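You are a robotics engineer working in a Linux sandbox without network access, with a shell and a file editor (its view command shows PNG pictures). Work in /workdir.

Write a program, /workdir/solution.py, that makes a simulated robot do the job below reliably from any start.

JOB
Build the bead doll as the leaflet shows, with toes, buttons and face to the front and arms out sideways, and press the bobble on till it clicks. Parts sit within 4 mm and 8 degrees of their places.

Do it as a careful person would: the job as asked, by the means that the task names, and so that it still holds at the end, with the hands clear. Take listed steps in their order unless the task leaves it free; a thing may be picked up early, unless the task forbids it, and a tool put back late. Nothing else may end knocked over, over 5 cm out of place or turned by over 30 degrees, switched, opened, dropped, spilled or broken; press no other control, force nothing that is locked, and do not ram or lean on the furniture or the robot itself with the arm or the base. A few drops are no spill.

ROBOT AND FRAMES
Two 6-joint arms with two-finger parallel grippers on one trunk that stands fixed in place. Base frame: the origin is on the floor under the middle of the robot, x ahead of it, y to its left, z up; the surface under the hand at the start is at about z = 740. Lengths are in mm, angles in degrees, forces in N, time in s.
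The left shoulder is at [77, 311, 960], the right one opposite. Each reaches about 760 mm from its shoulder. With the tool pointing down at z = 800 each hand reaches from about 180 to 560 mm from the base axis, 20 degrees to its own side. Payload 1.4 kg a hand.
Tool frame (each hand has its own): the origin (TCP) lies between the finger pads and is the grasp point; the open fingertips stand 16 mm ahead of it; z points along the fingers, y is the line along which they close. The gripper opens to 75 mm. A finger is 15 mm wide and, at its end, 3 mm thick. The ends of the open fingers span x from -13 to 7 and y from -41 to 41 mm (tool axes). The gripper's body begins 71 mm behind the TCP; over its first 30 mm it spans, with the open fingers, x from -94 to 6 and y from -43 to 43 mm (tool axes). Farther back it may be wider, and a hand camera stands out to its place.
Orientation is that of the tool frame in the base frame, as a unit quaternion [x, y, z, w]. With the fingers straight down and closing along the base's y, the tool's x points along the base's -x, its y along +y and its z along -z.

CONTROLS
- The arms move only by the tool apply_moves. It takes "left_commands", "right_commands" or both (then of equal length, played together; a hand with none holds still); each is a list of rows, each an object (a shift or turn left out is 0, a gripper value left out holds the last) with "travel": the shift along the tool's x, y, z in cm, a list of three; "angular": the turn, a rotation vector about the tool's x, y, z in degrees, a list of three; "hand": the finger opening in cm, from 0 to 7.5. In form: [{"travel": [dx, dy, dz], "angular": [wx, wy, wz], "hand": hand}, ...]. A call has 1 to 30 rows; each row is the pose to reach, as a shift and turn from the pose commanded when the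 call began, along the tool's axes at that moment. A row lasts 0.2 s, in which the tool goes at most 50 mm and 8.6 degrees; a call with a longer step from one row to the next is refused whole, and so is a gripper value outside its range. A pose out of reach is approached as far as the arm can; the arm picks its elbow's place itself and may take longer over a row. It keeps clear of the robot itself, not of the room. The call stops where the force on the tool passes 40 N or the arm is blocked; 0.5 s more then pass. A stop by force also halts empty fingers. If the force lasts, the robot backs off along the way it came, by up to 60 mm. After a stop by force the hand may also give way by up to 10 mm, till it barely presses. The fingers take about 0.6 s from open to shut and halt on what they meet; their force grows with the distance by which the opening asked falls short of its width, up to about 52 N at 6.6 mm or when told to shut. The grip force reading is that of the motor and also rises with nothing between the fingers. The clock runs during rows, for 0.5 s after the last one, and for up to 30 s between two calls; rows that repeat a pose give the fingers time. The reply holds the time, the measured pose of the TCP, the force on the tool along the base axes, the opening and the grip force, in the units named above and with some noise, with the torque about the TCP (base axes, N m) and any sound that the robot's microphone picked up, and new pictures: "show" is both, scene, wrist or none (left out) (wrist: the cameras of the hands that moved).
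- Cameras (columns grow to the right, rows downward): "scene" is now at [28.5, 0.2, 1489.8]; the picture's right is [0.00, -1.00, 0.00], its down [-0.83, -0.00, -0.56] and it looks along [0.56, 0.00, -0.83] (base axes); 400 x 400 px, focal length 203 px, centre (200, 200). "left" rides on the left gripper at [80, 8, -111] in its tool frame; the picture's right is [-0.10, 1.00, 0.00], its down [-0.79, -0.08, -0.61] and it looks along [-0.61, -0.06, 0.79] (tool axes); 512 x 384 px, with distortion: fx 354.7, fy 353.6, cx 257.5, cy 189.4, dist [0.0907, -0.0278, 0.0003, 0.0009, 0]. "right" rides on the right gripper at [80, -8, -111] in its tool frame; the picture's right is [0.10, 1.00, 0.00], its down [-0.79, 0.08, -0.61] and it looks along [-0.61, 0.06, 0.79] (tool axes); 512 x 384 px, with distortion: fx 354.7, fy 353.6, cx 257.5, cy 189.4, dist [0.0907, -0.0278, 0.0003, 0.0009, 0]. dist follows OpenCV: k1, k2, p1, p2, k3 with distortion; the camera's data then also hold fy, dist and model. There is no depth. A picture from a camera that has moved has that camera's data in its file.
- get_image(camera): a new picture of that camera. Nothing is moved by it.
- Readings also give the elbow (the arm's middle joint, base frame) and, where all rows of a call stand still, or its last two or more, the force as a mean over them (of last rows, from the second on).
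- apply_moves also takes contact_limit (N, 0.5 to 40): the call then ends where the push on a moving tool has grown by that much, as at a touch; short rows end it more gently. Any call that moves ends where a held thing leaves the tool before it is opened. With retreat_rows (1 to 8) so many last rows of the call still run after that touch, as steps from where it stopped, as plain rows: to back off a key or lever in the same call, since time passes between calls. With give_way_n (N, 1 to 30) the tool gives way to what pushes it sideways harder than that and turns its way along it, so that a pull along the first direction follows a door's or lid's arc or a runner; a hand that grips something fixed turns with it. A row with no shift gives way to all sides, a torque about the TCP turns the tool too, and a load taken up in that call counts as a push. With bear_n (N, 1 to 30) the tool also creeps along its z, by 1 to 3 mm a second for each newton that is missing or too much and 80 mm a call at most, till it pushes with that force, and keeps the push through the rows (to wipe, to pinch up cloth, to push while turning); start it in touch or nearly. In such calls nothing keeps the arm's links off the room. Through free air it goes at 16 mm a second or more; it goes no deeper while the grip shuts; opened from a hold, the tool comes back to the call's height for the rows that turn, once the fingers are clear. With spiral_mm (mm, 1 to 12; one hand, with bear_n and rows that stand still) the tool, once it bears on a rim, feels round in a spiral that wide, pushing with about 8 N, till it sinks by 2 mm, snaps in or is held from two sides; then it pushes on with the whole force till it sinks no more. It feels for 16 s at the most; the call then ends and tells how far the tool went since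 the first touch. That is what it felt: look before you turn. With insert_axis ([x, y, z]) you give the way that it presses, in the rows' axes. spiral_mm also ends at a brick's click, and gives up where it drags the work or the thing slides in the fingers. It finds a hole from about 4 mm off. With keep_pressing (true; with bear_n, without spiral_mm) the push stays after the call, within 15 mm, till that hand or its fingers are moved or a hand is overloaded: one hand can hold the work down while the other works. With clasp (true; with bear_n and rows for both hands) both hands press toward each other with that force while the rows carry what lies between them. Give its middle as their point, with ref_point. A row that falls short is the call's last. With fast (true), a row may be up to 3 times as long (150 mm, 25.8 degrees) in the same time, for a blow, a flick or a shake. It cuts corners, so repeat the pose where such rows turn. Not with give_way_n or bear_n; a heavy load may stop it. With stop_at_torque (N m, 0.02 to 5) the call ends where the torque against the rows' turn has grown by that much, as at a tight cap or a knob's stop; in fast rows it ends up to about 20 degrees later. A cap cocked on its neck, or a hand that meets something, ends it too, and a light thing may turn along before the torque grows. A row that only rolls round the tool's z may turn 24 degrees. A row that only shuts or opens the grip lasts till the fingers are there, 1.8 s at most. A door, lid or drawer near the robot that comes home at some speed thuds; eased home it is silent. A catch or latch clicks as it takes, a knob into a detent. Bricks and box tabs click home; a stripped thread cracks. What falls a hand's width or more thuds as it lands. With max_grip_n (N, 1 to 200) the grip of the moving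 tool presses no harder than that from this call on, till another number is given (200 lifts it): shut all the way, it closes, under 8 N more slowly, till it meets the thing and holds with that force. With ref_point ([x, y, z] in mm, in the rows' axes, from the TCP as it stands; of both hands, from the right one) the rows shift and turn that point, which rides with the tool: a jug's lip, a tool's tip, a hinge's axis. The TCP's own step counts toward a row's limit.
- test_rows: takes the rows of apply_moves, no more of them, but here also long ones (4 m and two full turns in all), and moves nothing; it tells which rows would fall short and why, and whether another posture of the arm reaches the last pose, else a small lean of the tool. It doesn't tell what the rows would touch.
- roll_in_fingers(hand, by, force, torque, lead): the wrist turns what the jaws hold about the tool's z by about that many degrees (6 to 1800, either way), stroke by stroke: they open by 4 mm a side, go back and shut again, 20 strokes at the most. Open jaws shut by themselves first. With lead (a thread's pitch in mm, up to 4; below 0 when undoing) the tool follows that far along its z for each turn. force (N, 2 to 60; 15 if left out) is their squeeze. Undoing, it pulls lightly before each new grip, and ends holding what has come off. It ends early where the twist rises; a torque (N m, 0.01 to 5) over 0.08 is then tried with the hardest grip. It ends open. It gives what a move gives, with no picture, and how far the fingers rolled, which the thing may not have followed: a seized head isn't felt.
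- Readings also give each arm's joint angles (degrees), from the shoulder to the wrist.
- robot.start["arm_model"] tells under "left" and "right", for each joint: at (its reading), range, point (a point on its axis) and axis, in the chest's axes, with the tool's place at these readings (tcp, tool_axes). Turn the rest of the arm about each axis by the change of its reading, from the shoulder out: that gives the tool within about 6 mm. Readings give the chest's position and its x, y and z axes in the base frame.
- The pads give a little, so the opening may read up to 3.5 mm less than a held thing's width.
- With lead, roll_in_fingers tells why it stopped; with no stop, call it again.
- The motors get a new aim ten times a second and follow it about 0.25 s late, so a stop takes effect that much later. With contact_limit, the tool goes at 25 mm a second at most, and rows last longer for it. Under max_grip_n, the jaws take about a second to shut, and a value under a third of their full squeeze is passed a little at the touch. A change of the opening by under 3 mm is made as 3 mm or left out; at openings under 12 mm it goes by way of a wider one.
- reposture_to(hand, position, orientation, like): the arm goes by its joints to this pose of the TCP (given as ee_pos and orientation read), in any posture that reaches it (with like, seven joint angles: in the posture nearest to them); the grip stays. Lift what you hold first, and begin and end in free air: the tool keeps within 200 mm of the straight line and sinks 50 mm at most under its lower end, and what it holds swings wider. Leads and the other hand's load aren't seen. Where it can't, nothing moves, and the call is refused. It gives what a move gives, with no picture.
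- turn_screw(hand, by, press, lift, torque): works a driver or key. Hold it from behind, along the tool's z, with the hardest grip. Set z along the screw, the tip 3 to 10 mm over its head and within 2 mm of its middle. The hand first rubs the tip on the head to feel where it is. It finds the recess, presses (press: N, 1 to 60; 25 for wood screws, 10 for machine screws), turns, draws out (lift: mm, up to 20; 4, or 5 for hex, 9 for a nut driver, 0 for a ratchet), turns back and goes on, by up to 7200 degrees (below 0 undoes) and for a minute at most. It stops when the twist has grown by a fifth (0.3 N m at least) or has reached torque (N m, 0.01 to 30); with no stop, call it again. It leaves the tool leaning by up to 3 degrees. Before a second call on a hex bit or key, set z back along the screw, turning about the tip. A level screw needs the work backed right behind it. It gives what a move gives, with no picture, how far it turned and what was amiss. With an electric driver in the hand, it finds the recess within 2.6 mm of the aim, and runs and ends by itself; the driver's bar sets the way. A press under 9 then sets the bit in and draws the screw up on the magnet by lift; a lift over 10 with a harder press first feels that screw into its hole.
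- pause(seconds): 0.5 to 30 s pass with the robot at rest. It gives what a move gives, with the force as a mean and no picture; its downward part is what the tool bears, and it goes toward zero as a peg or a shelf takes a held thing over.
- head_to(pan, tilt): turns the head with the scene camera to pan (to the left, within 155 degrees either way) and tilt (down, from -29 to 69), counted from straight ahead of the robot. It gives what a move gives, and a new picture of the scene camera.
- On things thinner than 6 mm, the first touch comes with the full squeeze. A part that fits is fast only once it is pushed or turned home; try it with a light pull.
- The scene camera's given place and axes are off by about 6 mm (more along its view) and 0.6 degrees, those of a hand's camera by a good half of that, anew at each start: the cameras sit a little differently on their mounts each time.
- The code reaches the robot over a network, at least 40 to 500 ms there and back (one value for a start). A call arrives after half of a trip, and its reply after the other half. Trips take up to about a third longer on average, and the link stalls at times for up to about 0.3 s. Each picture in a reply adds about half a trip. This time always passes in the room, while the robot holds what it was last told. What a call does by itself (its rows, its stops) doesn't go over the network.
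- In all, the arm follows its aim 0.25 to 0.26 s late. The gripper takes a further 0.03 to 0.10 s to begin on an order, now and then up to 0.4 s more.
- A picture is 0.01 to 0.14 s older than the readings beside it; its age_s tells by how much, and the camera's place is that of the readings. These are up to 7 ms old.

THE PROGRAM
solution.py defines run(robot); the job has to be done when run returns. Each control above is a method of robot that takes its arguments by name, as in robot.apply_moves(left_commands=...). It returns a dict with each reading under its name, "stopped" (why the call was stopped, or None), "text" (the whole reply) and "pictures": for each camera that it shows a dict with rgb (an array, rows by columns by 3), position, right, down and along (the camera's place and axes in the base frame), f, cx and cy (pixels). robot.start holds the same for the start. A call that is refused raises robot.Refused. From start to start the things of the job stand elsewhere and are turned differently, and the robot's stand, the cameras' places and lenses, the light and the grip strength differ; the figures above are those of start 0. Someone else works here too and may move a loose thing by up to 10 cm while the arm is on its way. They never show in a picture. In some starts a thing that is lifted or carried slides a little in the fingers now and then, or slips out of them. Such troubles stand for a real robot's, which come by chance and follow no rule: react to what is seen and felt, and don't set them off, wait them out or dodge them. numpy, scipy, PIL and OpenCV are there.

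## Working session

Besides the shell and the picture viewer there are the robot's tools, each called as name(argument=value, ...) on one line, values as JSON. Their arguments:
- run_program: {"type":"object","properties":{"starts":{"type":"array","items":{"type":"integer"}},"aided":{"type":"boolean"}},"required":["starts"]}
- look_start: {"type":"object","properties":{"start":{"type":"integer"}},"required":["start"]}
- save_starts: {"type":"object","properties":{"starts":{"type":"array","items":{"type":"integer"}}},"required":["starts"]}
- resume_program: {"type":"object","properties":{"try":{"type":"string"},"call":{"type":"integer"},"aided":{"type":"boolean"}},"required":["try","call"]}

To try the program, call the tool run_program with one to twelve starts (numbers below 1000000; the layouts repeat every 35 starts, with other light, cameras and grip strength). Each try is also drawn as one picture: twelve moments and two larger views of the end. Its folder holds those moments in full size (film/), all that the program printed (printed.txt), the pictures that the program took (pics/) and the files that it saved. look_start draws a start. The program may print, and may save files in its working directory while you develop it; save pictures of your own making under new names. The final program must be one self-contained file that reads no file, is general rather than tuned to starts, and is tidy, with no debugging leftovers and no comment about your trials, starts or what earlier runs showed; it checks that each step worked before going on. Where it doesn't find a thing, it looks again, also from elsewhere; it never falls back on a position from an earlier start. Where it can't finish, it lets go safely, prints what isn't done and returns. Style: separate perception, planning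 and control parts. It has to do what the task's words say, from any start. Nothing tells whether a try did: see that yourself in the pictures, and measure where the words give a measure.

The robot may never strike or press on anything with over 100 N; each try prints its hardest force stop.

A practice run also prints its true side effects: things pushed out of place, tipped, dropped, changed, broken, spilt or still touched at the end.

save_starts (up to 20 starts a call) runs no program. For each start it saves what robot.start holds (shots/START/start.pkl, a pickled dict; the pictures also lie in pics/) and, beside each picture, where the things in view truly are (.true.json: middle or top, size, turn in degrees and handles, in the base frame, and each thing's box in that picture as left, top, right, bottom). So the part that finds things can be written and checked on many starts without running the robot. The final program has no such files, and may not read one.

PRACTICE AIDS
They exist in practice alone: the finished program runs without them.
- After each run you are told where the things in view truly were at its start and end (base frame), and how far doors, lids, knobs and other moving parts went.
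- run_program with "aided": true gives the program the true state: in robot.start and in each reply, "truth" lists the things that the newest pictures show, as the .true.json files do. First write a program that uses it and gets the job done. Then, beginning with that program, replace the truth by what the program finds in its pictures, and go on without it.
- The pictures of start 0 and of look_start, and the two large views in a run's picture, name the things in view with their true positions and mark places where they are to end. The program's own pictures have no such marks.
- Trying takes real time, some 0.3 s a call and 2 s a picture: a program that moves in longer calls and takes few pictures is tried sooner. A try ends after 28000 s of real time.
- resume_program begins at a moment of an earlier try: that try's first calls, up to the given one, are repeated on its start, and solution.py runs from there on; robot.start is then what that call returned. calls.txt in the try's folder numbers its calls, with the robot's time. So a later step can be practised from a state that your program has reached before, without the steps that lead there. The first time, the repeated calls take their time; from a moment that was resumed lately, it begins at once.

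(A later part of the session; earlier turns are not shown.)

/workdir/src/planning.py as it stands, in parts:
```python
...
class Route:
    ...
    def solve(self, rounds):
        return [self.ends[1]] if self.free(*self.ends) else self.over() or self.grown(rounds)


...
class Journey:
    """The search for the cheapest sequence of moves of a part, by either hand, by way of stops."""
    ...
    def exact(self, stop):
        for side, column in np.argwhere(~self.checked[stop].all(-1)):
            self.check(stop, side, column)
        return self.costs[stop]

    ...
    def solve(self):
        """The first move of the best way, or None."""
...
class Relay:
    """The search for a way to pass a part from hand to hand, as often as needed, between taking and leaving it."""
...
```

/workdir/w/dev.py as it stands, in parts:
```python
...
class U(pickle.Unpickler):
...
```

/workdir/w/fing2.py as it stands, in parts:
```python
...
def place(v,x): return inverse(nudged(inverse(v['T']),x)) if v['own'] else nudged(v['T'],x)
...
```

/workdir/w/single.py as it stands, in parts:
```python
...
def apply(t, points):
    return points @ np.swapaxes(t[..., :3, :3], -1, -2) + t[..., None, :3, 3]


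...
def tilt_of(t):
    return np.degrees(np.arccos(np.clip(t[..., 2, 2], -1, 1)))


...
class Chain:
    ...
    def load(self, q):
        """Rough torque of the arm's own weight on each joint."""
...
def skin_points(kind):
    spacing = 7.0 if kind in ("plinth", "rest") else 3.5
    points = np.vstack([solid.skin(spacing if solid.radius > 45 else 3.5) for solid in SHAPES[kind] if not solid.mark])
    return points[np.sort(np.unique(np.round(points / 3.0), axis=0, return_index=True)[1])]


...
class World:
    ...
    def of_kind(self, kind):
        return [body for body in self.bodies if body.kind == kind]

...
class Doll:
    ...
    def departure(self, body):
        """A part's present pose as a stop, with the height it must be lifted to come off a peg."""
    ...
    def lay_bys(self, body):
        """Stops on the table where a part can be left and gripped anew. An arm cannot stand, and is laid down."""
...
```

```bash
cd /workdir; sed -n 254,282p src/planning.py; cat src/scene.py
```

```text
    "bobble": [Hold((0, 0, 8.5), 19.4)],
}


class Grips:
    """Poses of the tool in a part's frame, by column (a hold and a pitch) and azimuth."""

    def __init__(self, kind, pitches):
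        tools, self.widths, costs = [], [], []
        tree, top = cKDTree(skin_points(kind)), skin_points(kind)[:, 2].max()
        for hold in HOLDS[kind]:
            off_x = np.abs(AZIMUTHS % 180 - 90)
            allowed = (off_x <= hold.off_x) | (90 - off_x <= hold.off_y)
            hand = hand_balls("left", hold.width + 9)
            for pitch in pitches:
                tool = pose(hold.centre, turn(Y, hold.lean) @ tool_axes(AZIMUTHS, pitch)) @ pose(-PAD - hold.back * Z)
                tips = apply(tool[0], np.array([(x, 0, FINGER[0][0]) for x in FINGER[0][1:3]]))[:, 2]
                tool = shifted(tool, Z * max(0, hold.floor + 1.8 - tips.min()) * (-45 < pitch < 75))
                tool = shifted(tool, Z * min(0, top - 1.8 - tips.max()) * (not -135 < pitch < 135))
                gaps = (tree.query(apply(tool, hand[:, :3]), distance_upper_bound=45)[0] - hand[:, 3]).min(1)
                tools.append(tool)
                self.widths.append(hold.width)
                costs.append(np.where(allowed & (gaps > 1.0), hold.cost + 2 / np.maximum(gaps, 0.1) - 0.5, np.inf))
        self.tools, self.costs = np.array(tools), np.array(costs)


@lru_cache(None)
def grips(kind, all_round):
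    pitches = np.arange(-180.0, 180.0, 10.0) if all_round else np.arange(-30.0, 71.0, 10.0)
from world import *
# ---- begin
# ======================================================================================
# Perception, part 3: finding the parts, following them, and telling which way they face
# ======================================================================================
NEAR = 300.0


def silhouette(picture, place, solids, corner, size):
    mask = np.zeros(size[::-1], np.uint8)
    for solid in solids:
        seen = apply(place, solid.corners)
        seen = seen[seen[:, 2] > 8]
        if len(seen) > 2:
            pixels = np.clip(picture.project(seen) - corner, -2000, 2000)
            cv2.fillConvexPoly(mask, cv2.convexHull(np.int32(pixels * 8)), 1, shift=3)
    return mask


def window(image, corner, size):
    return cv2.warpAffine(image.astype(np.float32), np.c_[np.eye(2), -corner], (size, size))


def in_own_axes(place, spread):
    axes = np.kron(np.eye(2), place[:3, :3])
    return axes.T @ spread @ axes


def resting_spread(kind, fallen, across):
    """How far a part may be from one of its attitudes. An arm hangs loosely on its post."""
    if fallen:
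        return spread_of(across, 6, 14, 12)
    return spread_of(across, *((0.8, 1.5) if kind == "arm" else (0.15, 0.15)), 10 * (kind in SHAPED))


class Sighting:
    """One picture of a hand's camera, set against what is known of the room."""

    def __init__(self, world, side, picture, stance):
        self.world, self.side, self.picture, self.stance = world, side, picture, stance
        self.fits, self.kind_maps = {}, {}

    def enter(self):
        """Put the arms of the filter where they were when the picture was taken."""
        for side, (q, opening) in self.stance.items():
            self.world.move_arm(side, q, opening)
        self.aim()

    def aim(self):
        self.camera = self.world.arms[self.side].camera()
        self.view = inverse(self.camera)
        self.hands = [(self.view @ arm.tool(), finger_shape(round(arm.opening, 1)) + palm_shape(round(arm.opening)))
                      for arm in self.world.arms.values()]

    def others(self, body=None):
        parts = [other for other in self.world.bodies if other is not body and not other.misses]
        return [*self.hands, (self.view, [STAND]),
                *[(self.view @ self.world.pose_of(part), part.solids) for part in parts]]

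    @cached_property
    def open_view(self):
        """The pixels that no hand hides."""
        hidden = sum(silhouette(self.picture, place, solids, 0, self.picture.size) for place, solids in self.hands)
        return cv2.dilate(hidden, np.ones((5, 5), np.uint8)) == 0

    def kind_map(self, kind):
        """How surely each pixel shows the bulk of that kind, from 0 to 255."""
        if kind not in self.kind_maps:
            maps = [self.picture.paint_map(name) for name in KINDS[kind].paints if name != "black"]
            gap = 7 if kind in ("stocking", "plinth", "rest") else 3
            found = cv2.morphologyEx(np.max(maps, 0), cv2.MORPH_CLOSE, np.ones((gap, gap)))
            self.kind_maps[kind] = found * ~self.blank(found > 127) if kind == "stocking" else found
        return self.kind_maps[kind]

    def blank(self, mask):
        """The wide areas of a mask that have no stripes, such as floor or paper."""
        stripes = cv2.morphologyEx(self.picture.colours[..., 2], cv2.MORPH_BLACKHAT, np.ones((9, 9))) > 0.35
        return cv2.dilate(cv2.erode(np.uint8(mask & ~stripes), np.ones((37, 37))), np.ones((39, 39))) > 0

    def shows(self, kind, place):
        middle = apply(place, middle_of(kind)[None])[0]
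        return middle[2] > 30 and self.picture.holds(self.picture.project(middle), -60 * 350 / middle[2])

    def filled(self, kind, place, others, solids=None):
        """The share of a part that is in plain view, and the shares of that which show its paints and bare table."""
        solids = solids or bulk(kind)
        mask = silhouette(self.picture, place, solids, -100, self.picture.size + 200)
        pixels = np.argwhere(mask[100:-100, 100:-100])[:, ::-1]
        if len(pixels) < 30:
            return 0.0, 0.0, 0.0
        share, pixels = len(pixels) / mask.sum(), pixels[::len(pixels) // 150 + 1]
        free = cast([(place, solids), *others], self.picture.rays(pixels))[1] <= 0
        if free.sum() < 8:
            return 0.0, 0.0, 0.0
        columns, rows = pixels[free].T
        bare, lit = self.picture.bare[rows, columns] > 0.3, 0.2 + (self.picture.colours[rows, columns, 2] > -2.3)
        return share * free.mean(), np.average(self.kind_map(kind)[rows, columns], weights=lit) / 255, bare.mean()

    def lacks_limb(self, kind, fit, others):
        """Whether a near picture shows bare table where the fit of an arm has its limb."""
        return (kind == "arm" and fit.place[2, 3] < NEAR and fit.beyond_core(kind) < -8
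                and self.filled(kind, fit.place, others, bulk(kind)[1:])[2] > 0.6)

    def bears_out(self, kind, fit, others, sure=False):
        """Whether the picture bears out the fit of a part. If that is sure to be there, a peg of it is enough."""
        if self.lacks_limb(kind, fit, others):
            return False
        if sure and fit.count >= 20 and fit.quality > 0.5:
            return True
        return fit.count >= 10 and fit.quality > 0.35 and self.filled(kind, fit.place, others)[1] > 0.38

    def follow_fingers(self):
        opening = self.world.arms[self.side].opening
        place, spread = self.world.spread_seen(self.side, None)
        fit = Fit(self.picture, place, spread, finger_shape(round(opening, 1)), [(place, palm_shape(round(opening)))])
        if fit.quality > 0.5 and self.world.surprise(self.side, None, fit) < 25:
            self.world.absorb(self.side, None, fit)
            self.aim()

    def swivel(self, body, others, to_beat):
        """A part may have turned about its round core. Take the turn at which the rest of it fits, if one does."""
        core, (place, spread) = pose(bulk(body.kind)[0].centre), self.world.spread_seen(self.side, body)
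        lying = body.kind == "arm" and body.fallen and not body.holder
        if lying:
            ways = np.array([body.place, *attitudes("arm")[1:3]])[:, None, :3, :3]
            turns = (body.place[:3, :3].T @ turn(Z, np.arange(0.0, 360.0, 10.0)) @ ways).reshape(-1, 3, 3)
        else:
            limits = CORES[body.kind]
            ranges = [(Z, limits.turn)] + [(body.place[1, :3], limits.swing)] * bool(body.holder)
            turns = np.vstack([turn(axis, np.arange(-most, most + 1, 12.0)) for axis, most in ranges])
        doubt, best = spread_of(0.4, 0.3, 4.0 if lying else 0.8, 5.0), (to_beat, None)
        for change in core @ pose(axes=turns) @ inverse(core):
            carry, about = own_step(change), own_step(inverse(core))
            fit = Fit(self.picture, place @ change, carry @ spread @ carry.T + about @ doubt @ about.T,
                      body.solids, others)
            if fit.quality > 0.5 and fit.beyond_core(body.kind) > best[0]:
                best = (fit.beyond_core(body.kind), change)
        if best[1] is not None:
            self.world.reframe(body, best[1])
            self.world.loosen([body], doubt, self.world.pose_of(body) @ core)
            if body.kind in ("wig", "head"):
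                body.votes *= 0
            elif body.kind == "bodice" and abs(yaw_of(best[1])) > 50:
                body.votes, body.faced, body.examined = 0 * body.votes, False, False
        return best[1] is not None

    def follow(self, body, hint=None):
        """Correct the filter by a part's place in the picture, or note that the part is not where it should be."""
        place, spread = self.world.spread_seen(self.side, body)
        if hint is not None:
            place, spread = self.view @ hint, in_own_axes(hint, spread_of(2, 2, 2, 4))
        if not self.shows(body.kind, place) and not body.mounted:
            return
        others = self.others(body)
        fit = Fit(self.picture, place, spread, body.solids, others)
        if body.kind in CORES and hint is None and place[2, 3] < NEAR and (body.faced or body.kind != "wig"):
            agreement = fit.beyond_core(body.kind)
            if agreement < CORES[body.kind].suspect and self.swivel(body, others, max(3.0, agreement + 4.5)):
                fit = Fit(self.picture, *self.world.spread_seen(self.side, body), body.solids, others)
        seen = self.bears_out(body.kind, fit, others, body.mounted or body.holder or body.confirmed)
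        if seen and fit.quality > 0.45 and self.world.surprise(self.side, body, fit) > 30 and not body.holder:
            self.world.loosen([body], spread_of(0.8, 0.1, 0.1, 1.5))
        if seen and self.world.surprise(self.side, body, fit) < 30:
            self.world.absorb(self.side, body, fit)
            self.aim()
            self.fits[body], body.misses = fit, 0
            body.seen_from.append(self.camera[:3, 3])
        else:
            body.misses += self.lacks_limb(body.kind, fit, others) or self.lacks(body, place, others)

    def lacks(self, body, place, others):
        """Whether a part that could not be fitted would have been in plain view. Of a loose arm, its ball counts."""
        solids = bulk(body.kind)[:1 if body.kind == "arm" and not body.holder else None]
        share, painted, bare = self.filled(body.kind, place, others, solids)
        close = place[2, 3] < 260 and share > 0.9
        return share > 0.6 and (bare > (0.12 if close else 0.3) or painted < 0.25 or (close and bool(body.holder)))

    def take_in(self):
        self.enter()
        self.fits = {}
        self.follow_fingers()
        for body in sorted(self.world.bodies, key=lambda body: (body.misses, list(KINDS).index(body.kind))):
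            self.follow(body)

    def vote(self, body):
        """Gather votes on where a part's front is. The head's shape does not even tell which way up it is."""
        place, turns = self.fits[body].place, upright((0, 0, 0), YAWS)
        body.votes += (self.outline_votes if body.kind == "wig" else self.mark_votes)(body, place @ turns)
        if body.kind == "head" and not body.mounted:
            body.flipped_votes = body.flipped_votes + self.mark_votes(body, place @ UPSIDE_DOWN_HEAD @ turns)

    def mark_votes(self, body, places):
        """For each pose: how well the marks in view, or the plinth's pegs, stand out from what surrounds them."""
        marks = [solid for solid in SHAPES[body.kind] if solid.mark]
        pegs = [(x, 0, z) for x in (-15, 15) for z in (19, 25, 31, 37)]
        centres = np.array([solid.centre for solid in marks] or pegs)
        paints = [solid.paint for solid in marks] or PAINT_NAMES.index("beech")
        seen, normals = apply(places, centres), unit(centres * [1, 1, 0]) @ np.swapaxes(places[:, :3, :3], 1, 2)
        pixels, distance = self.picture.project(seen), np.linalg.norm(seen, axis=-1)
        facing = np.clip(-(normals * unit(seen)).sum(-1) * 2.5 - 0.4, 0, 1) if marks else 1
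        clear = cast(self.others(body), unit(seen).reshape(-1, 3))[0].reshape(distance.shape) > distance
        clear &= self.picture.holds(pixels, 8)
        size = 2.0 * self.picture.focal[0] / distance.mean()
        inner, outer = (cv2.GaussianBlur(self.picture.colours, (0, 0), size * k) for k in (0.35, 1.6))
        towards = PAINT_TABLE[paints, :3] - PAINT_TABLE[bulk(body.kind)[0].paint, :3]
        stress = np.array([3.0, 2.0, 0.6])
        contrast = (sample(inner - outer, pixels) * stress ** 2 * towards).sum(-1) / ((stress * towards) ** 2).sum(-1)
        return (facing * clear * np.clip(contrast * 12 - 0.6, -0.6, 1)).sum(1) * min(1.0, size / 2.5)

    def hole_votes(self, body):
        """For each way that the bobble may lie: how much darker than its rim the mouth of its hole would be."""
        middle = apply(self.fits[body].place, middle_of(body.kind)[None])[0]
        places = pose(middle, self.view[:3, :3] @ ROLLS)
        mouth, rim = (sample(self.picture.colours, self.picture.project(apply(places, lathe([ring], sides=8))))[..., 2]
                      for ring in ((2.2, -8.7), (6.0, -7.6)))
        contrast = np.percentile(rim, 25, axis=1) - np.percentile(mouth, 75, axis=1)
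        plain_view = self.filled(body.kind, self.fits[body].place, self.others(body))[0] > 0.9 and middle[2] < NEAR
        return np.clip(3 * places[:, :3, 2] @ unit(middle) - 0.6, 0, 1) * np.clip(4 * contrast, -0.5, 4) * plain_view

    def outline_votes(self, body, places):
        """For each pose: how well the silhouette covers the part's paint."""
        middle = apply(places[0], middle_of(body.kind)[None])[0]
        half = int(40 * self.picture.focal[0] / middle[2])
        corner = np.int32(self.picture.project(middle)) - half
        gain = window(self.open_view * (self.kind_map(body.kind) / 255 - 0.5), corner, 2 * half)
        masks = [silhouette(self.picture, place, bulk(body.kind), corner, (2 * half,) * 2) for place in places]
        return (np.array(masks) * gain).sum((1, 2)) * 4 / half

    def unexplained(self):
        mask = np.zeros(self.picture.size[::-1], np.uint8)
        for body in self.fits:
            if body in self.world.bodies:
                mask |= silhouette(self.picture, self.fits[body].place, bulk(body.kind), 0, self.picture.size)
        return self.open_view & (cv2.dilate(mask, np.ones((3, 3), np.uint8)) == 0)

    def patches(self, kind, free):
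        """Patches of a kind's main paint that are about its size: their middles and their depths."""
        main = KINDS[kind].paints[0]
        mask = free & ((self.kind_map(kind) if kind == "stocking" else self.picture.paint_map(main)) > 127)
        mask = cv2.morphologyEx(np.uint8(mask), cv2.MORPH_OPEN, np.ones((3, 3)))
        _, _, stats, centres = cv2.connectedComponentsWithStats(mask)
        corners = np.vstack([solid.corners for solid in bulk(kind) if PAINT_NAMES[solid.paint] == main])
        sizes = np.sort(np.ptp(corners, axis=0))
        for area, centre in zip(stats[1:, cv2.CC_STAT_AREA], centres[1:]):
            ray = self.picture.rays(centre)[0]
            distance = (TABLE + 20 - self.camera[2, 3]) / min(self.camera[2, :3] @ ray, -1e-3)
            x, y, _ = apply(self.camera, distance * ray[None])[0]
            area *= (distance / self.picture.focal[0]) ** 2 * ray[2] ** 3
            if distance < 640 and 120 < x < 800 and -420 < y < 560:
                if 0.2 * sizes[0] * sizes[1] < area < 2.6 * sizes[1] * sizes[2]:
                    yield centre, distance * ray[2]

    def laid(self, attitude, point, pixel):
        """The pose on the table in which that point of a part is seen at that pixel."""
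        ray = self.camera[:3, :3] @ self.picture.rays(pixel)[0]
        anchor = apply(attitude, point[None])[0] - self.camera[:3, 3]
        return shifted(attitude, ray * anchor[2] / min(ray[2], -0.05) - anchor)

    def guesses(self, kind, tumbled):
        """Poses in which a part would cover a patch of its paint, as (overlap, fallen, pose)."""
        unexplained = self.unexplained()
        reach = max(np.linalg.norm(solid.corners - middle_of(kind), axis=1).max() for solid in bulk(kind))
        point = bulk(kind)[0].centre if kind == "arm" else middle_of(kind)
        for centre, depth in self.patches(kind, unexplained):
            half = int((1.8 if kind == "arm" else 1.3) * reach * self.picture.focal[0] / depth) + 4
            slack, corner = half // (8 if kind == "arm" else 2), np.int32(centre) - half
            free = window(unexplained, corner - slack, 2 * (half + slack))
            paint = window(self.kind_map(kind), corner - slack, 2 * (half + slack)) * free / 255
            for number, attitude in enumerate(attitudes(kind)[:None if tumbled else 1]):
                yaws = np.arange(0, 360 if number else KINDS[kind].period, 15.0) if number or kind in SHAPED else [0.0]
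                best = (0,)
                for turned in upright(TABLE * Z, yaws) @ attitude:
                    place = self.view @ self.laid(turned, point, centre)
                    mask = np.float32(silhouette(self.picture, place, bulk(kind), corner, (2 * half,) * 2))
                    _, score, _, at = cv2.minMaxLoc(cv2.matchTemplate(paint - 0.4 * free, mask, cv2.TM_CCORR))
                    if score > best[0]:
                        best = (score, turned, mask, *at)
                if best[0]:
                    _, turned, mask, column, row = best
                    mask = np.pad(mask, ((row, 2 * slack - row), (column, 2 * slack - column)))
                    around = cv2.dilate(mask, np.ones((half // 3 | 1,) * 2)) - mask
                    overlap = (mask * paint).sum() / ((mask * free).sum() + (around * paint).sum())
                    if overlap > 0.36 and (mask * free).sum() > 0.55 * mask.sum():
                        yield overlap, number > 0, self.laid(turned, point, centre + [column - slack, row - slack])


class Find:
    """A guess at a part, tried against several pictures, the first being the one it came from."""

    SHAKE = np.diag([1.3, 1.3, 1.3, 0.4, 0.4, 0.4]) ** 2

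    def __init__(self, kind, fallen, place, sightings, spread=None):
        self.kind, self.fallen, self.place, self.score, self.views = kind, fallen, place, 0.0, 0
        self.spread = resting_spread(kind, fallen, 4) if spread is None else spread
        spread, solids = in_own_axes(place, self.spread), plain(kind)
        for sighting in sightings:
            expected = sighting.view @ self.place
            if not sighting.shows(kind, expected):
                continue
            others = sighting.others()
            fit = Fit(sighting.picture, expected, spread + self.SHAKE, solids, others)
            if sighting.bears_out(kind, fit, others):
                information = np.linalg.solve(np.eye(6) + fit.information @ self.SHAKE, fit.information)
                gain = spread @ np.linalg.solve(np.eye(6) + information @ spread, information)
                self.place = nudged(self.place, gain @ step_between(expected, fit.place))
                spread = spread - gain @ spread
                merit = fit.count * (fit.quality - 0.35) + (fit.beyond_core(kind) / 3 if kind == "arm" else 0)
                self.score += merit * (0.85 if fallen else 1)
                self.views += 1
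            elif sighting.filled(kind, expected, others)[0] > 0.6:
                self.score -= 10
            if self.score <= 0:
                return

    @property
    def middle(self):
        return apply(self.place, middle_of(self.kind)[None])[0]


class Scene:
    """Everything that the hands' cameras have seen."""

    LANDMARKS = ("skirt", "hat", "wig", "bodice", "plinth", "flounce", "sash", "ruff")

    def __init__(self, start):
        self.world = World(start)
        self.table_samples = {side: [] for side in SIDES}

    def learn_light(self, side, data):
        self.table_samples[side].append(table_colour(data["rgb"]))

    def sighting(self, side, data, stance):
        white = np.median(np.vstack(self.table_samples[side]), axis=0)
        return Sighting(self.world, side, Picture(data, white), stance)

    def search(self, wanted, sightings, tumbled=(), haunts=None):
        """The best finds, so many of each kind at most, no two at one place. Haunts are further poses to try."""
        guesses = [(overlap, kind, fallen, place, sighting) for sighting in sightings for kind in wanted
                   for overlap, fallen, place in sighting.guesses(kind, kind in tumbled)]
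        finds = [Find(kind, False, place, sightings[-2:][::order], spread_of(1, 3, 3, 12)) for order in (1, -1)
                 for kind, places in (haunts or {}).items() for place in places
                 if all(body.misses or np.linalg.norm(body.place[:2, 3] - place[:2, 3]) > 8
                        for body in self.world.of_kind(kind))]
        for _, kind, fallen, place, source in sorted(guesses, key=lambda guess: -guess[0]):
            middle = apply(place, middle_of(kind)[None])[0]
            tried = [find for find in finds if find.kind == kind and np.linalg.norm(find.middle - middle) < 12]
            if sum(find.score > 0 for find in tried) < (8 if fallen else 3 if kind in SHAPED else 2):
                others = sorted(sightings, key=lambda s: (s is not source) * np.linalg.norm(s.camera[:3, 3] - middle))
                finds.append(Find(kind, fallen, place, others))
        chosen = []
        for find in sorted(finds, key=lambda find: (find.views < 2, -find.score)):
            if (find.score > 6 and sum(other.kind == find.kind for other in chosen) < wanted[find.kind]
                    and all(not self.clash(find, other) for other in chosen)):
                chosen.append(find)
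        return chosen

    @staticmethod
    def clash(a, b):
        """Whether two finds claim the same room. An arm may lie on other things."""
        if (a.kind == "arm") != (b.kind == "arm") and "bodice" not in (a.kind, b.kind):
            return False
        return np.linalg.norm(a.middle - b.middle) < (60 if {a.kind, b.kind} & {"plinth", "rest"} else 24)

    def calibrate(self, sightings):
        """Learn the arms' errors from the parts that are easiest to tell, picture by picture."""
        for sighting in sightings:
            sighting.take_in()
            wanted = {kind: 1 for kind in self.LANDMARKS if not any(body.kind == kind for body in sighting.fits)}
            for find in self.search(wanted, [sighting]):
                for body in self.world.of_kind(find.kind):
                    sighting.follow(body, find.place)
                if find.score > 10 and not any(body.kind == find.kind for body in sighting.fits):
                    body = self.world.add(find.kind, find.place, resting_spread(find.kind, False, 30))
                    sighting.follow(body, find.place)
        for body in self.world.bodies[::-1]:
            self.world.remove(body)
        self.world.covariance *= 4

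    def wanted(self):
        counts = {kind: KINDS[kind].count - sum(not body.lost for body in self.world.of_kind(kind)) for kind in KINDS}
        return {kind: count for kind, count in counts.items() if count > 0}

    def take_stock(self, sightings, tumbled=(), haunts=None):
        """Find the parts that are missing or have been moved, from pictures between which nothing has moved."""
        for sighting in sightings:
            sighting.enter()
        found = []
        for find in self.search(self.wanted(), sightings, ("arm", *tumbled), haunts):
            if find.views < 2 and find.score < 10:
                continue
            lost = [body for body in self.world.of_kind(find.kind) if body.lost]
            if lost:
                body = min(lost, key=lambda body: np.linalg.norm(body.place[:3, 3] - find.place[:3, 3]))
                self.world.put(body, find.place, find.spread)
                body.forget()
                body.moved = True
            else:
                body = self.world.add(find.kind, find.place, find.spread)
            body.fallen = find.fallen
            found.append(body)
        if found:
            self.take_in(sightings)
        return found

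    def take_in(self, sightings):
        voters = [body for body in self.world.bodies if body.kind in MARKED and not body.holder
                  and not (body.faced and body.mounted and body.kind in ("plinth", "skirt"))]
        for sighting in sightings:
            sighting.take_in()
            for body in voters:
                if body in sighting.fits:
                    sighting.vote(body)
        for body in voters:
            self.count_votes(body)

    def count_votes(self, body):
        """Turn a part's frame to its front once the votes agree on it. The bodice's shape leaves only two ways."""
        if body.kind == "head" and not body.mounted and body.flipped_votes.max() > max(body.votes.max(), 0.5) + 2:
            self.world.reframe(body, UPSIDE_DOWN_HEAD)
            body.votes, body.flipped_votes = body.flipped_votes, body.votes
            body.faced, body.fallen = False, bool(tilt_of(body.place) > 25)
        by_shape = body.kind == "bodice"
        votes = np.where((YAWS % 180 == 0) | (not by_shape), body.votes, -np.inf)
        best, period = votes.argmax(), KINDS[body.kind].period
        rivals = np.abs((YAWS - YAWS[best] + period / 2) % period - period / 2) > 22
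        if votes[best] > votes[rivals].max() + 2 and (votes[best] > 1.5 or by_shape or body.kind == "wig"):
            if not body.faced or votes[best] > votes[[-1, 0, 1]].max() + 2:
                self.world.spin(body, YAWS[best], 2.0 if by_shape else 4.0)
                body.votes, body.flipped_votes = np.roll(body.votes, -best), np.roll(body.flipped_votes, best)
                body.faced = True
```

```bash
cd /workdir; cat > w/bob.py <<'E'
import sys; sys.path.insert(0,'/workdir/w'); sys.path.insert(0,'/workdir/src')
import dev; from dev import *
class RR: pass
dev.R=RR()
B=U(open('/workdir/runs/037_start171/none_726.pkl','rb')).load()
W=B.world
b=W.of_kind('bobble')[0]
print(b.place.round(2), b.fallen, b.holder, tilt_of(b.place))
pts=apply(b.place,skin_points('bobble')); print('low',pts[:,2].min()-TABLE,'hi',pts[:,2].max()-TABLE)
stops=[s for s in B.doll.lay_bys(b) if not s.cost]
print(len(stops))
J=Journey(W,b,B.doll.departure(b),stops,B.hands.parking)
print('grips',np.isfinite(J.grip_costs).sum(), J.grip_costs.shape)
print('start before',np.isfinite(J.costs[J.start]).sum((1,2)))
print('start',np.isfinite(J.exact(J.start)).sum((1,2)))
for s in stops: print(np.isfinite(J.exact(s)).sum((1,2)))
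print(J.solve())
print(Relay(J).solve())
for o in W.bodies:
    d=np.linalg.norm(o.place[:2,3]-b.place[:2,3])
    if d<150: print(o.kind,d)
E
export OMP_NUM_THREADS=1 OPENBLAS_NUM_THREADS=1; python w/bob.py
```

```text
[[  -0.3   -0.8    0.6  419.5]
 [  -0.3    0.7    0.7 -165.1]
 [  -0.9    0.    -0.4  753.9]
 [   0.     0.     0.     1. ]] True None 115.5798665162677
low 0.5189284235464129 hi 19.72756376397365
5
grips 1404 (39, 36)
start before [18 44]
start [ 0 16]
[ 78 183]
[134 173]
[161  31]
[143   1]
[151 106]
None
None
bobble 0.0
```

```bash
cd /workdir; ls runs/038_start195 | head -30; ls runs/038_start195/pics | wc -l; cat > w/tr.py <<'E'
import sys,pickle,numpy as np
R=pickle.load(open(sys.argv[1]+'/replies.pkl','rb')); kind=sys.argv[2]; a=int(sys.argv[3]); b=int(sys.argv[4])
print(type(R),len(R))
last=None
for i,r in enumerate(R):
    if i<a or i>b: continue
    rr=r if isinstance(r,dict) else [x for x in r if isinstance(x,dict)][-1]
    t=rr.get('truth')
    if not t: continue
    for th in (t if isinstance(t,list) else t.get('things',[])):
        if kind in str(th.get('name')):
            s=str({k:v for k,v in th.items() if k not in('name','boxes','box','size')})[:200]
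            if s!=last: print(i,s)
            last=s
E
python w/tr.py runs/038_start195 head 1100 3000 | tail -20; sed -n 1,200p w/dev.py
```

```text
calls.txt
film
film.png
log.txt
moves.txt
pics
printed.txt
replies.pkl
solution.py
state_1029_arm.pkl
state_1031_arm.pkl
state_1064_ruff.pkl
state_1125_head.pkl
state_153_stocking.pkl
state_280_skirt.pkl
state_340_flounce.pkl
state_34_shoe.pkl
state_436_sash.pkl
state_490_bodice.pkl
state_557_arm.pkl
state_559_arm.pkl
state_699_arm.pkl
state_767_bodice.pkl
state_802_arm.pkl
state_805_arm.pkl
state_841_arm.pkl
state_844_arm.pkl
state_893_arm.pkl
state_919_bodice.pkl
state_954_arm.pkl
730
<class 'tuple'> 3
import sys; sys.path.insert(0,'/workdir/w'); sys.path.insert(0,'/workdir/src')
import os,pickle,time,traceback,json,resource
from job import *
import hands as H
from tr import true_pose
from zoom import zoom
np.set_printoptions(precision=1,suppress=True,linewidth=220)
class Proxy:
    def __init__(s,robot): s.robot=robot; s.start=robot.start; s.Refused=robot.Refused; s.n=0; s.truth=robot.start.get('truth'); s.pics=0; s.last=robot.start; s.log=open('log.txt','w',buffering=1); s.calls=open('moves.txt','w',buffering=1); s.rec=open('replies.pkl','wb')
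    def __getattr__(s,name):
        def call(**kw):
            s.n+=1
            r=getattr(s.robot,name)(**kw); s.last=r
            pickle.dump((s.n,name,{k:({c:{a:b for a,b in p.items() if a!='rgb'} for c,p in v.items()} if k=='pictures' and v else v) for k,v in r.items()}),s.rec); s.rec.flush()
            if r.get('pictures'): s.pics+=len(r['pictures']); s.truth=r.get('truth') or s.truth
            side='left' if 'left_commands' in kw or kw.get('hand')=='left' else 'right'
            print(s.n,name,side,len(kw.get(side+'_commands',[])),{k:v for k,v in kw.items() if 'commands' not in k},r.get(side+'_ee_pos'),r.get(side+'_force'),r.get(side+'_width'),r.get(side+'_finger_force'),r.get('stopped'),{k:v for k,v in r.items() if k not in s.start},file=s.calls)
            return r
        return call
R=None
def say(*a): print(f'[{R.n}]',*a,file=R.log)
class P(pickle.Pickler):
    def persistent_id(s,o): return 'robot' if o is R else None
class U(pickle.Unpickler):
    def persistent_load(s,i): return R
def hp(T): return f"h{wrap(bearing(T[:3,1])-90):.0f}p{np.degrees(np.arctan2(-T[2,0],-T[2,2])):.0f}"
def truth_of(kind,near):
    c=[(np.linalg.norm(np.array(t['centre'])-near),i,t) for i,t in enumerate(R.truth or []) if true_pose(t)[0]==kind]
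    return min(c)[2] if c else None
class Dev(Builder):
    focus=None
    def note(s,word,body=None,*more):
        if isinstance(body,list):
            for b in body: s.note(word,b,b not in more[0])
            return
        W=s.world; s.hands.sync(); out=''
        if body is not None:
            s.focus=body; T=W.pose_of(body); t=truth_of(body.kind,T[:3,3]); out=f"{body.kind} est {T[:3,3]} y{yaw_of(T):.1f} t{tilt_of(T):.1f}{'' if body.faced else ' unfaced'}"
            if t:
                TT=true_pose(t)[1]; out+=f" | true {TT[:3,3] if TT is not None else t['centre']} y{t['yaw']:.0f} t{t['tilt']}"
                if s.doll:
                    p=truth_of('plinth',T[:3,3])
                    if p and word in('hover','aligned','lowered','released','checked'): out+=f" | plinth est {s.doll.plinth.place[:2,3]} y{yaw_of(s.doll.plinth.place):.1f} true {p['centre'][:2]} y{p['yaw']:.0f} t{p['tilt']}"
            if body.holder: out+=f" | w{s.arms[body.holder].opening:.1f} inhand {body.place[:3,3]}"
        if word=='plan' and more[0]:
            m=more[0]; g=m.grasp; out+=f" | {g.side} w{g.width} {hp(T@g.grip)}>{hp(m.place@g.grip)} cost {m.cost:.1f} drop {m.drop} to {m.place[:3,3]}"+(f" taker w{m.taker.width} {hp(m.place@m.taker.grip)}" if m.taker else ''); more=()
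        if word=='plan' and more and not more[0] and not os.path.exists(f'none_{R.n}.pkl'):
            with open(f'none_{R.n}.pkl','wb') as f: P(f).dump(s)
        if word=='next':
            if more[0]==s.last_kind and not (more[0]=='arm' and not any(b.holder for b in W.bodies)): return
            if R.n!=s.saved_at:
                s.saved_at=R.n; s.last_kind=more[0]
                with open(f'state_{R.n}_{more[0]}.pkl','wb') as f: P(f).dump(s)
            say('=====',more[0],f'cpu {time.process_time():.0f} wall {time.time()-T0:.0f} pics {R.pics} mem {resource.getrusage(0).ru_maxrss//1024}')
            if more[0]==CFG.get('stop','never'): raise SystemExit
            return
        say(word,out,*more)
    last_kind=''; saved_at=-1
B=None
old=H.Hands.look
def look(s,side,*a,**k):
    S=old(s,side,*a,**k); b=B.focus
    if b is not None and b.place is not None:
        z=zoom(S,apply(s.world.pose_of(b),middle_of(b.kind)[None])[0],55,330)
        if z is not None:
            cv2.putText(z,f"{R.n} {side[0]} {b.kind} "+(f"{S.fits[b].quality:.2f}" if b in S.fits else 'X'),(3,14),0,.5,(255,255,0)); os.makedirs('z',exist_ok=True); cv2.imwrite(f'z/{R.n:04d}.png',z[...,::-1])
    say('   look',side,' '.join(f"{o.kind[:4]}{S.fits[o].quality:.2f}".replace('0.','.') for o in S.fits),'MISS '+' '.join(o.kind for o in s.world.bodies if o.misses) if any(o.misses for o in s.world.bodies) else '')
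    return S
H.Hands.look=look
def run(robot,cfg):
    global R,B,CFG,T0
    R=Proxy(robot); CFG=cfg; T0=time.time()
    try:
        if cfg.get('state'):
            B=U(open(cfg['state'],'rb')).load(); R.n=int(cfg['state'].split('state_')[1].split('_')[0])
        else:
            say('cpus',os.cpu_count(),len(os.sched_getaffinity(0))); B=Dev(R); B.survey()
        if cfg.get('do'): cfg['do'](B)
        else:
            B.build(); B.finish(); say('UNDONE',B.doll.undone()); print('undone',B.doll.undone())
    except SystemExit: pass
    except Exception: say(traceback.format_exc()); print(traceback.format_exc()[-300:])
    say(f'END cpu {time.process_time():.0f} wall {time.time()-T0:.0f} pics {R.pics}')
import control
oldt=control.Arm.twitch
TW=open('twitch.txt','w',buffering=1) if 'runs' in os.getcwd() else None
def twitch(s,change,*a,**k):
    q=s.q.copy(); d=s.drag+s.boost+s.LOAD_DRAG*np.abs(s.chain.load(q)); r=oldt(s,change,*a,**k)
    if TW: print(R.n,SIDES.index(s.side),*np.r_[q,change,s.q-q,d.ravel()].round(3),file=TW)
    return r
control.Arm.twitch=twitch
```

```bash
cd /workdir; cat src/hands.py src/control.py
```

```text
from doll import *
from scene import *
from control import *
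# ---- begin
# ======================================================================================
# Control, part 2: both hands and their cameras, in the room as the filter knows it
# ======================================================================================
# Poses of the tool as x, y, z, heading and pitch: out of the way, and for pictures of the whole table.
PARKING = {"left": (230, 470, 1030, 20, 10), "right": (230, -470, 1030, -20, 10)}
SURVEY = {"left": [(270, 400, 985, -80, -15), (420, 400, 985, -80, 0), (420, 80, 985, -80, 15), (370, 0, 985, -40, 15),
                   (420, 240, 985, 0, 15), (420, 160, 985, 40, 15), (420, 0, 1040, 80, -30), (420, 160, 1040, 100, -30),
                   (320, 240, 1040, 120, -30)],
          "right": [(420, -320, 985, 80, 15), (420, -80, 985, 80, 15), (270, 80, 985, 60, 15), (270, -160, 985, 20, 0),
                    (370, -160, 985, -20, 15)]}


class Hands:
    def __init__(self, robot):
        self.scene = Scene(robot.start)
        self.world = self.scene.world
        self.arms = {side: Arm(robot, side) for side in SIDES}
        self.parking = {side: self.fixed_posture(side, PARKING[side]) for side in SIDES}

    def fixed_posture(self, side, values):
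        return self.arms[side].chain.solve(pose(values[:3], tool_axes(*values[3:])))[0]

    def stance(self):
        return {side: (arm.q, arm.opening) for side, arm in self.arms.items()}

    def sync(self):
        for side, (q, opening) in self.stance().items():
            self.world.move_arm(side, q, opening)

    def tool(self, side):
        self.sync()
        return self.world.arms[side].tool()

    def posture(self, side, tool):
        """The posture for a pose. An arm that is nearly straight cannot be steered finely, so it stays a bit short."""
        self.sync()
        arm = self.world.arms[side]
        inward = unit((arm.chain.base - tool[:3, 3]) * [1, 1, 0])
        q, room = arm.posture(shifted(tool, np.arange(0.0, 6.0, 0.25)[:, None] * inward))
        first = (q[:, 2] > arm.chain.low[2] + 6.5).argmax()
        if room[first] < 0:
            raise Trouble(f"a pose is out of the {side} arm's reach")
        return q[first]

    def look(self, side):
        sighting = self.scene.sighting(side, self.arms[side].picture(), self.stance())
        self.scene.take_in([sighting])
        return sighting

    def first_survey(self):
        """Pictures of the whole table from well above it, before anything is known of it."""
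        shots = []
        for side in SIDES:
            self.arms[side].follow([self.parking[side]], opening=OPEN)
        for side, arm in self.arms.items():
            for values in SURVEY[side]:
                arm.follow([self.fixed_posture(side, values)])
                shots.append((side, arm.picture(), self.stance()))
                self.scene.learn_light(*shots[-1][:2])
            arm.follow([self.parking[side]])
        return [self.scene.sighting(*shot) for shot in shots]

    def travel(self, side, goal):
        """Go to a posture through free air, high up if that can be done, and say whether a way was found."""
        self.sync()
        arm, load, space = self.arms[side], self.world.held_by(side), Space(self.world, side)
        for narrow, height, rounds in ((0.0, 210.0, 150), (0.0, 0.0, 400), (200.0, 0.0, 1200)):
            way = Route(space, [arm.q, goal], arm.opening, load, narrow, height).solve(rounds)
            if way is not None:
                arm.follow(way, 25.0 if load else 40.0)
                self.sync()
                return True
        return False

    def go_to(self, side, tool):
        if not self.travel(side, self.posture(side, tool)):
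            raise Trouble(f"there is no free way for the {side} arm")

    def draw_near(self, side, tool):
        """Go to a free place some way above a pose, and say whether there is one."""
        self.sync()
        back = unit(np.cross(Z, tool[:3, 1]))
        q, room = self.world.arms[side].posture(shifted(tool, np.array([85 * Z + 20 * back, 65 * Z + 55 * back])))
        free = (room > 3) & (Space(self.world, side).gaps(q, OPEN)[0] > 14)
        return free.any() and self.travel(side, q[free.argmax()])

    def park(self, side):
        if np.abs(self.arms[side].q - self.parking[side]).max() > 5 and not self.travel(side, self.parking[side]):
            raise Trouble(f"the {side} arm cannot get out of the way")
        self.clear_view(side)

    def clear_view(self, side):
        if self.arms[side].opening < OPEN - 5 and not self.world.held_by(side):
            self.arms[side].set_fingers(OPEN)

    def view(self, targets, side=None, **wishes):
        """Take a picture of some points from the best place that a given hand, or either free hand, gets to."""
        self.sync()
        options = []
        for option in [side] if side else [option for option in SIDES if not self.world.held_by(option)]:
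            other_posture = self.arms[opposite(option)].q if side else self.parking[opposite(option)]
            options += viewpoints(self.world, option, other_posture, targets, **wishes)
        for _, option, goal in sorted(options, key=lambda entry: entry[0]):
            if not side:
                self.park(opposite(option))
            if self.travel(option, goal):
                self.clear_view(option)
                return self.look(option)

    def settle(self, side, tool, point, across, upward, angle, tries=12):
        """Bring the tool to a pose, judged by a point that rides with it."""
        worst = self.arms[side].settle(self.posture(side, tool), point, across, upward, angle, tries)
        self.sync()
        return worst

    def glide(self, side, tool, point, stride=12.0, across=1.0):
        """Go to a pose in short steps that keep a point on a straight line."""
        arm, start = self.arms[side], self.tool(side)
        ends = apply(np.array([start, tool]), point[None])[:, 0]
        swing = rotation_vector(tool[:3, :3] @ start[:3, :3].T)
        count = int(max(np.linalg.norm(ends[1] - ends[0]) / stride, np.linalg.norm(swing) / (0.7 * stride))) + 1
        for share in np.arange(1, count + 1) / count:
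            middle = ends[0] + share * (ends[1] - ends[0])
            goal = self.posture(side, pose(middle, rotation(share * swing) @ start[:3, :3]) @ pose(-point))
            arm.step(goal, point, across / 2, 2.0, across / 2)
            if (arm.settle(goal, point, across, 3.0, 1.2 * across, tries=3) > 1.7
                    and arm.settle(goal, point, 2 * across, 4.5, 2.4 * across, tries=2) > 1.1):
                raise Trouble(f"the {side} hand is held up")
        self.sync()

    def widest(self, side, tools, width, without=(), most=9.0):
        """The opening round a width that leaves the fingers as much room outside as inside, at all these poses."""
        space, postures = Space(self.world, side, without), np.array([self.posture(side, tool) for tool in tools])
        for margin in np.arange(most, 2.0, -1.0):
            if space.gaps(postures, min(OPEN, width + 2 * margin), reach=10.0)[0].min() > 0.6 * margin:
                break
        return float(np.clip(width + 2 * margin, 12.5, OPEN))

    def way_out(self, side, body, tool, width):
        """The direction in which open fingers best leave a part, and after how far they are clear of it."""
        self.sync()
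        space, cloud = Space(self.world, side, [body]), cKDTree(apply(self.world.pose_of(body), skin_points(body.kind)))
        distances, options = np.arange(3.0, 100.0, 4.0), []
        for out, handicap in ((Z, 0), (unit(np.cross(Z, tool[:3, 1])), 14), (-tool[:3, 2], 10)):
            tools = shifted(tool, distances[:, None] * out)
            shut, opened = ((cloud.query(apply(tools, hand[:, :3]), distance_upper_bound=45)[0] - hand[:, 3]).min(1)
                            for hand in (hand_balls(side, 0), hand_balls(side, width + 9)))
            clear = distances[shut < 0].max(initial=0) + 2
            used = distances < clear + HOVER
            q, room = self.world.arms[side].posture(tools[used])
            gap = min(np.min(space.gaps(q, width + 4, reach=10.0)), opened[used].min(), room.min(), 3.0)
            options.append((clear + handicap - 20 * gap, out, clear))
        return min(options, key=lambda option: option[0])[1:]
from shapes import *
# ---- begin
# ======================================================================================
# Control: moving an arm with soft, sticky joints. Poses here are as the motors read them.
# ======================================================================================
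class Trouble(Exception):
    """A step did not go as planned; the caller may look again and retry."""


class Arm:
    # How far the command must lead a joint before it follows, going up and going down, and more for each N m of load.
    DRAG = np.array([[0.52, 0.43, 0.35, 0.5, 0.85, 0.8], [0.52, 0.66, 0.7, 0.6, 0.85, 0.8]])
    LOAD_DRAG = np.array([0.0, 0.105, 0.1, 0.5, 0.55, 0.0])
    # Scatter of the smallest step that each joint can make.
    SCATTER = np.array([0.08, 0.16, 0.2, 0.14, 0.1, 0.1])
    # Torque of each joint, in N m, for a degree by which the command leads it.
    STIFFNESS = np.array([1.4, 1.4, 1.4, 0.175, 0.175, 0.175])
    SUBSETS = np.array(list(np.ndindex(*[2] * 6)))[1:]

    def __init__(self, robot, side):
        self.robot, self.side = robot, side
        self.chain = Chain(robot.start, side)
        self.drag, self.boost, self.heard = self.DRAG.copy(), np.zeros((2, 6)), ""
        self.read(robot.start)
        self.resynchronise()

    def read(self, reply):
        """Take the joint angles from a reply, refined by the tool's pose, which is read more finely."""
        q = np.array(reply[self.side + "_joint angles"])[Chain.JOINTS]
        tool, slope = self.chain.pose(q), self.chain.jacobian(q)
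        axes = Rotation.from_quat(reply[self.side + "_orientation"]).as_matrix()
        miss = np.r_[reply[self.side + "_ee_pos"] - tool[:3, 3], rotation_vector(axes @ tool[:3, :3].T), np.zeros(6)]
        noise = np.repeat([0.1, 0.12, 0.05, 0.05], 3)
        self.q = q + np.linalg.lstsq(np.vstack([slope, np.eye(6)]) / noise[:, None], miss / noise, rcond=None)[0]
        self.opening, self.reply = reply[self.side + "_width"], reply

    def rows(self, postures):
        steps = step_between(self.aim_pose, self.chain.pose(np.array(postures)))
        return [{"travel": list(step[:3] / 10), "angular": list(step[3:])} for step in steps]

    def spaced(self, postures, stride=40.0, twist=7.5):
        """The way through these postures, filled in so that no row is too long."""
        filled = []
        for a, b in zip(postures, postures[1:]):
            count = 1
            while True:
                way = np.linspace(a, b, count + 1)
                tools = self.chain.pose(way)
                steps = step_between(tools[:-1], tools[1:])
                excess = max(np.linalg.norm(steps[:, :3], axis=1).max() / stride,
                             np.linalg.norm(steps[:, 3:], axis=1).max() / twist, np.abs(b - a).max() / count / 10)
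                if excess <= 1:
                    break
                count = max(count + 1, int(count * excess))
            filled.extend(way[1:])
        return filled

    def send(self, postures, opening=None, **options):
        """Command these postures one after the other, and note the sounds that are heard."""
        postures = self.spaced([self.aim, *np.clip(postures, self.chain.low + 0.3, self.chain.high - 0.3)], 48, 8.3)
        for first in range(0, len(postures), 30):
            batch = postures[first:first + 30]
            rows = self.rows(batch)
            if opening is not None:
                rows = [dict(row, hand=float(np.clip(opening, 0, OPEN)) / 10) for row in rows]
            reply = self.robot.apply_moves(**{self.side + "_commands": rows}, **options)
            self.read(reply)
            self.aim, self.aim_pose = batch[-1], self.chain.pose(batch[-1])
            self.heard += str(reply.get("heard") or "")
            if reply["stopped"] or "out of reach" in reply["text"]:
                self.resynchronise()
                if reply["stopped"] or np.abs(self.q - batch[-1]).max() > 4:
                    raise Trouble(f"the {self.side} arm was stopped: {reply['stopped'] or 'out of reach'}")
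                return self.send(postures[first + 30:], opening, **options) if postures[first + 30:] else None

    def resynchronise(self):
        """At the start and after a stop the commanded pose is unknown: command the pose that is read."""
        position, orientation, joints = (self.reply[f"{self.side}_{key}"]
                                         for key in ("ee_pos", "orientation", "joint angles"))
        self.aim = self.q.copy()
        self.aim_pose = pose(position, Rotation.from_quat(orientation).as_matrix())
        try:
            self.read(self.robot.reposture_to(hand=self.side, position=position, orientation=orientation, like=joints))
        except self.robot.Refused:
            pass

    def slack(self, q):
        """The command under which the joints stay at q."""
        return q + (self.drag[0] - self.drag[1]) / 2

    def lead(self, q, motion):
        """The commands under which the joints pass q with that motion."""
        drag = self.drag + self.boost + self.LOAD_DRAG * np.abs(self.chain.load(q))[:, None]
        share = np.clip(np.abs(motion) / 0.03, 0, 1)
        return self.slack(q) * (1 - share) + share * (q + np.where(motion > 0, drag[:, 0], -drag[:, 1]))

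    def follow(self, way, stride=40.0, opening=None, **options):
        """Go through the postures, leading each joint by its friction, and relax at the end."""
        way = np.array([self.q, *self.spaced([self.q, *way], stride, min(7.5, stride / 2))])
        way = np.insert(way, -1, (way[-2] + 2 * way[-1]) / 3, axis=0)
        rows, self.boost = self.lead(way[1:], np.diff(way, axis=0)), np.zeros((2, 6))
        self.send([*rows, self.slack(way[-1])], opening, **options)

    def twitch(self, change):
        """Move some joints a little, and learn from how far they went. One that sticks is led farther next time."""
        before, boost = self.q, self.boost
        self.follow([before + change], stride=3.0)
        for joint in np.flatnonzero(np.abs(change) > 0.05):
            way, wanted = (int(change[joint] < 0), joint), abs(change[joint])
            short = wanted - (self.q - before)[joint] * np.sign(change[joint])
            if short > wanted - 0.12:
                self.boost[way] = min(boost[way] + min(wanted, 0.35), 1.0)
            else:
                self.drag[way] += 0.25 * np.clip(short + boost[way], -0.4, 0.4)
        self.drag = np.clip(self.drag, self.DRAG - 0.5, self.DRAG + 0.7)

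    def miss(self, goal, point):
        """Shift and turn that bring a point that rides with the tool to its place at the goal posture."""
        tool, target = self.chain.pose(self.q), self.chain.pose(goal)
        return np.r_[apply(target, point[None])[0] - apply(tool, point[None])[0],
                     rotation_vector(target[:3, :3] @ tool[:3, :3].T)]

    def step(self, goal, point, across, upward, angle):
        """One twitch towards the goal, with no more joints than are worth their scatter. The elbow is kept from
        creeping towards straight."""
        scale = 1 / np.array([across, across, upward, angle, angle, angle])
        miss, halfway = scale * self.miss(goal, point), (self.q + goal) / 2
        slope = scale[:, None] * self.chain.jacobian(halfway, apply(self.chain.pose(halfway), point[None])[0])
        changes = np.array([np.linalg.lstsq(slope * joints, miss, rcond=None)[0] * joints for joints in self.SUBSETS])
        straightened = np.maximum(min(goal[2], self.chain.low[2] + 16) - self.q[2] - changes[:, 2], 0)
        costs = (((miss - changes @ slope.T) ** 2).sum(1) + self.SUBSETS @ ((slope * self.SCATTER) ** 2).sum(0)
                 + 2 * straightened ** 2)
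        self.twitch(changes[costs.argmin()])

    def settle(self, goal, point, across, upward, angle, tries=12):
        """Twitch until the point is at its place within the tolerances; return the miss as a share of them."""
        for attempt in range(tries + 1):
            miss = self.miss(goal, point)
            worst = max(np.hypot(*miss[:2]) / across, abs(miss[2]) / upward, np.linalg.norm(miss[3:]) / angle)
            if worst < 1 + 0.04 * attempt or attempt == tries:
                return worst
            self.step(goal, point, across, upward, angle)

    def wiggle(self, goal, radius):
        """Go round a posture in small level circles, which lets a hole slide down the tip of a peg."""
        circles = shifted(self.chain.pose(goal), radius * turn(Z, np.arange(0.0, 720.0, 40.0))[:, :, 0])
        self.follow([*self.chain.solve(circles)[0], goal])

    def press(self, point, most, sound):
        """Push a point that rides with the tool straight down, harder and harder, until that sound is heard.
        Each joint is led by just the torque that the push needs, for the soft wrist would otherwise swing aside."""
        start, trim = self.chain.pose(self.q), np.zeros(6)
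        first = apply(start, point[None])[0]
        for force in np.arange(0.0, most, 1.5):
            moved = apply(self.chain.pose(self.q), point[None])[0] - first
            if sound in self.heard or np.hypot(*moved[:2]) > 6 or moved[2] < -14:
                break
            slope, goal = self.chain.jacobian(self.q, first + moved), self.chain.solve(shifted(start, Z * moved[2]))[0]
            trim += 0.7 * (goal - self.q)
            sinking = np.linalg.solve(slope, np.r_[-Z, 0, 0, 0])
            torques = -force * np.degrees(slope[2]) / 1000
            command = self.lead(goal[None], sinking[None])[0] + torques / self.STIFFNESS + trim
            self.send([*np.linspace(self.aim, command, 4)[1:], command, command])
        self.send(np.linspace(self.aim, self.slack(self.q), 8)[1:])

    def set_fingers(self, opening, force=None):
        options = {} if force is None else {"max_grip_n": force}
        self.send([self.aim] * 3, opening, **options)

    def picture(self):
        self.send([self.aim], show="wrist")
        return self.reply["pictures"][self.side]
```

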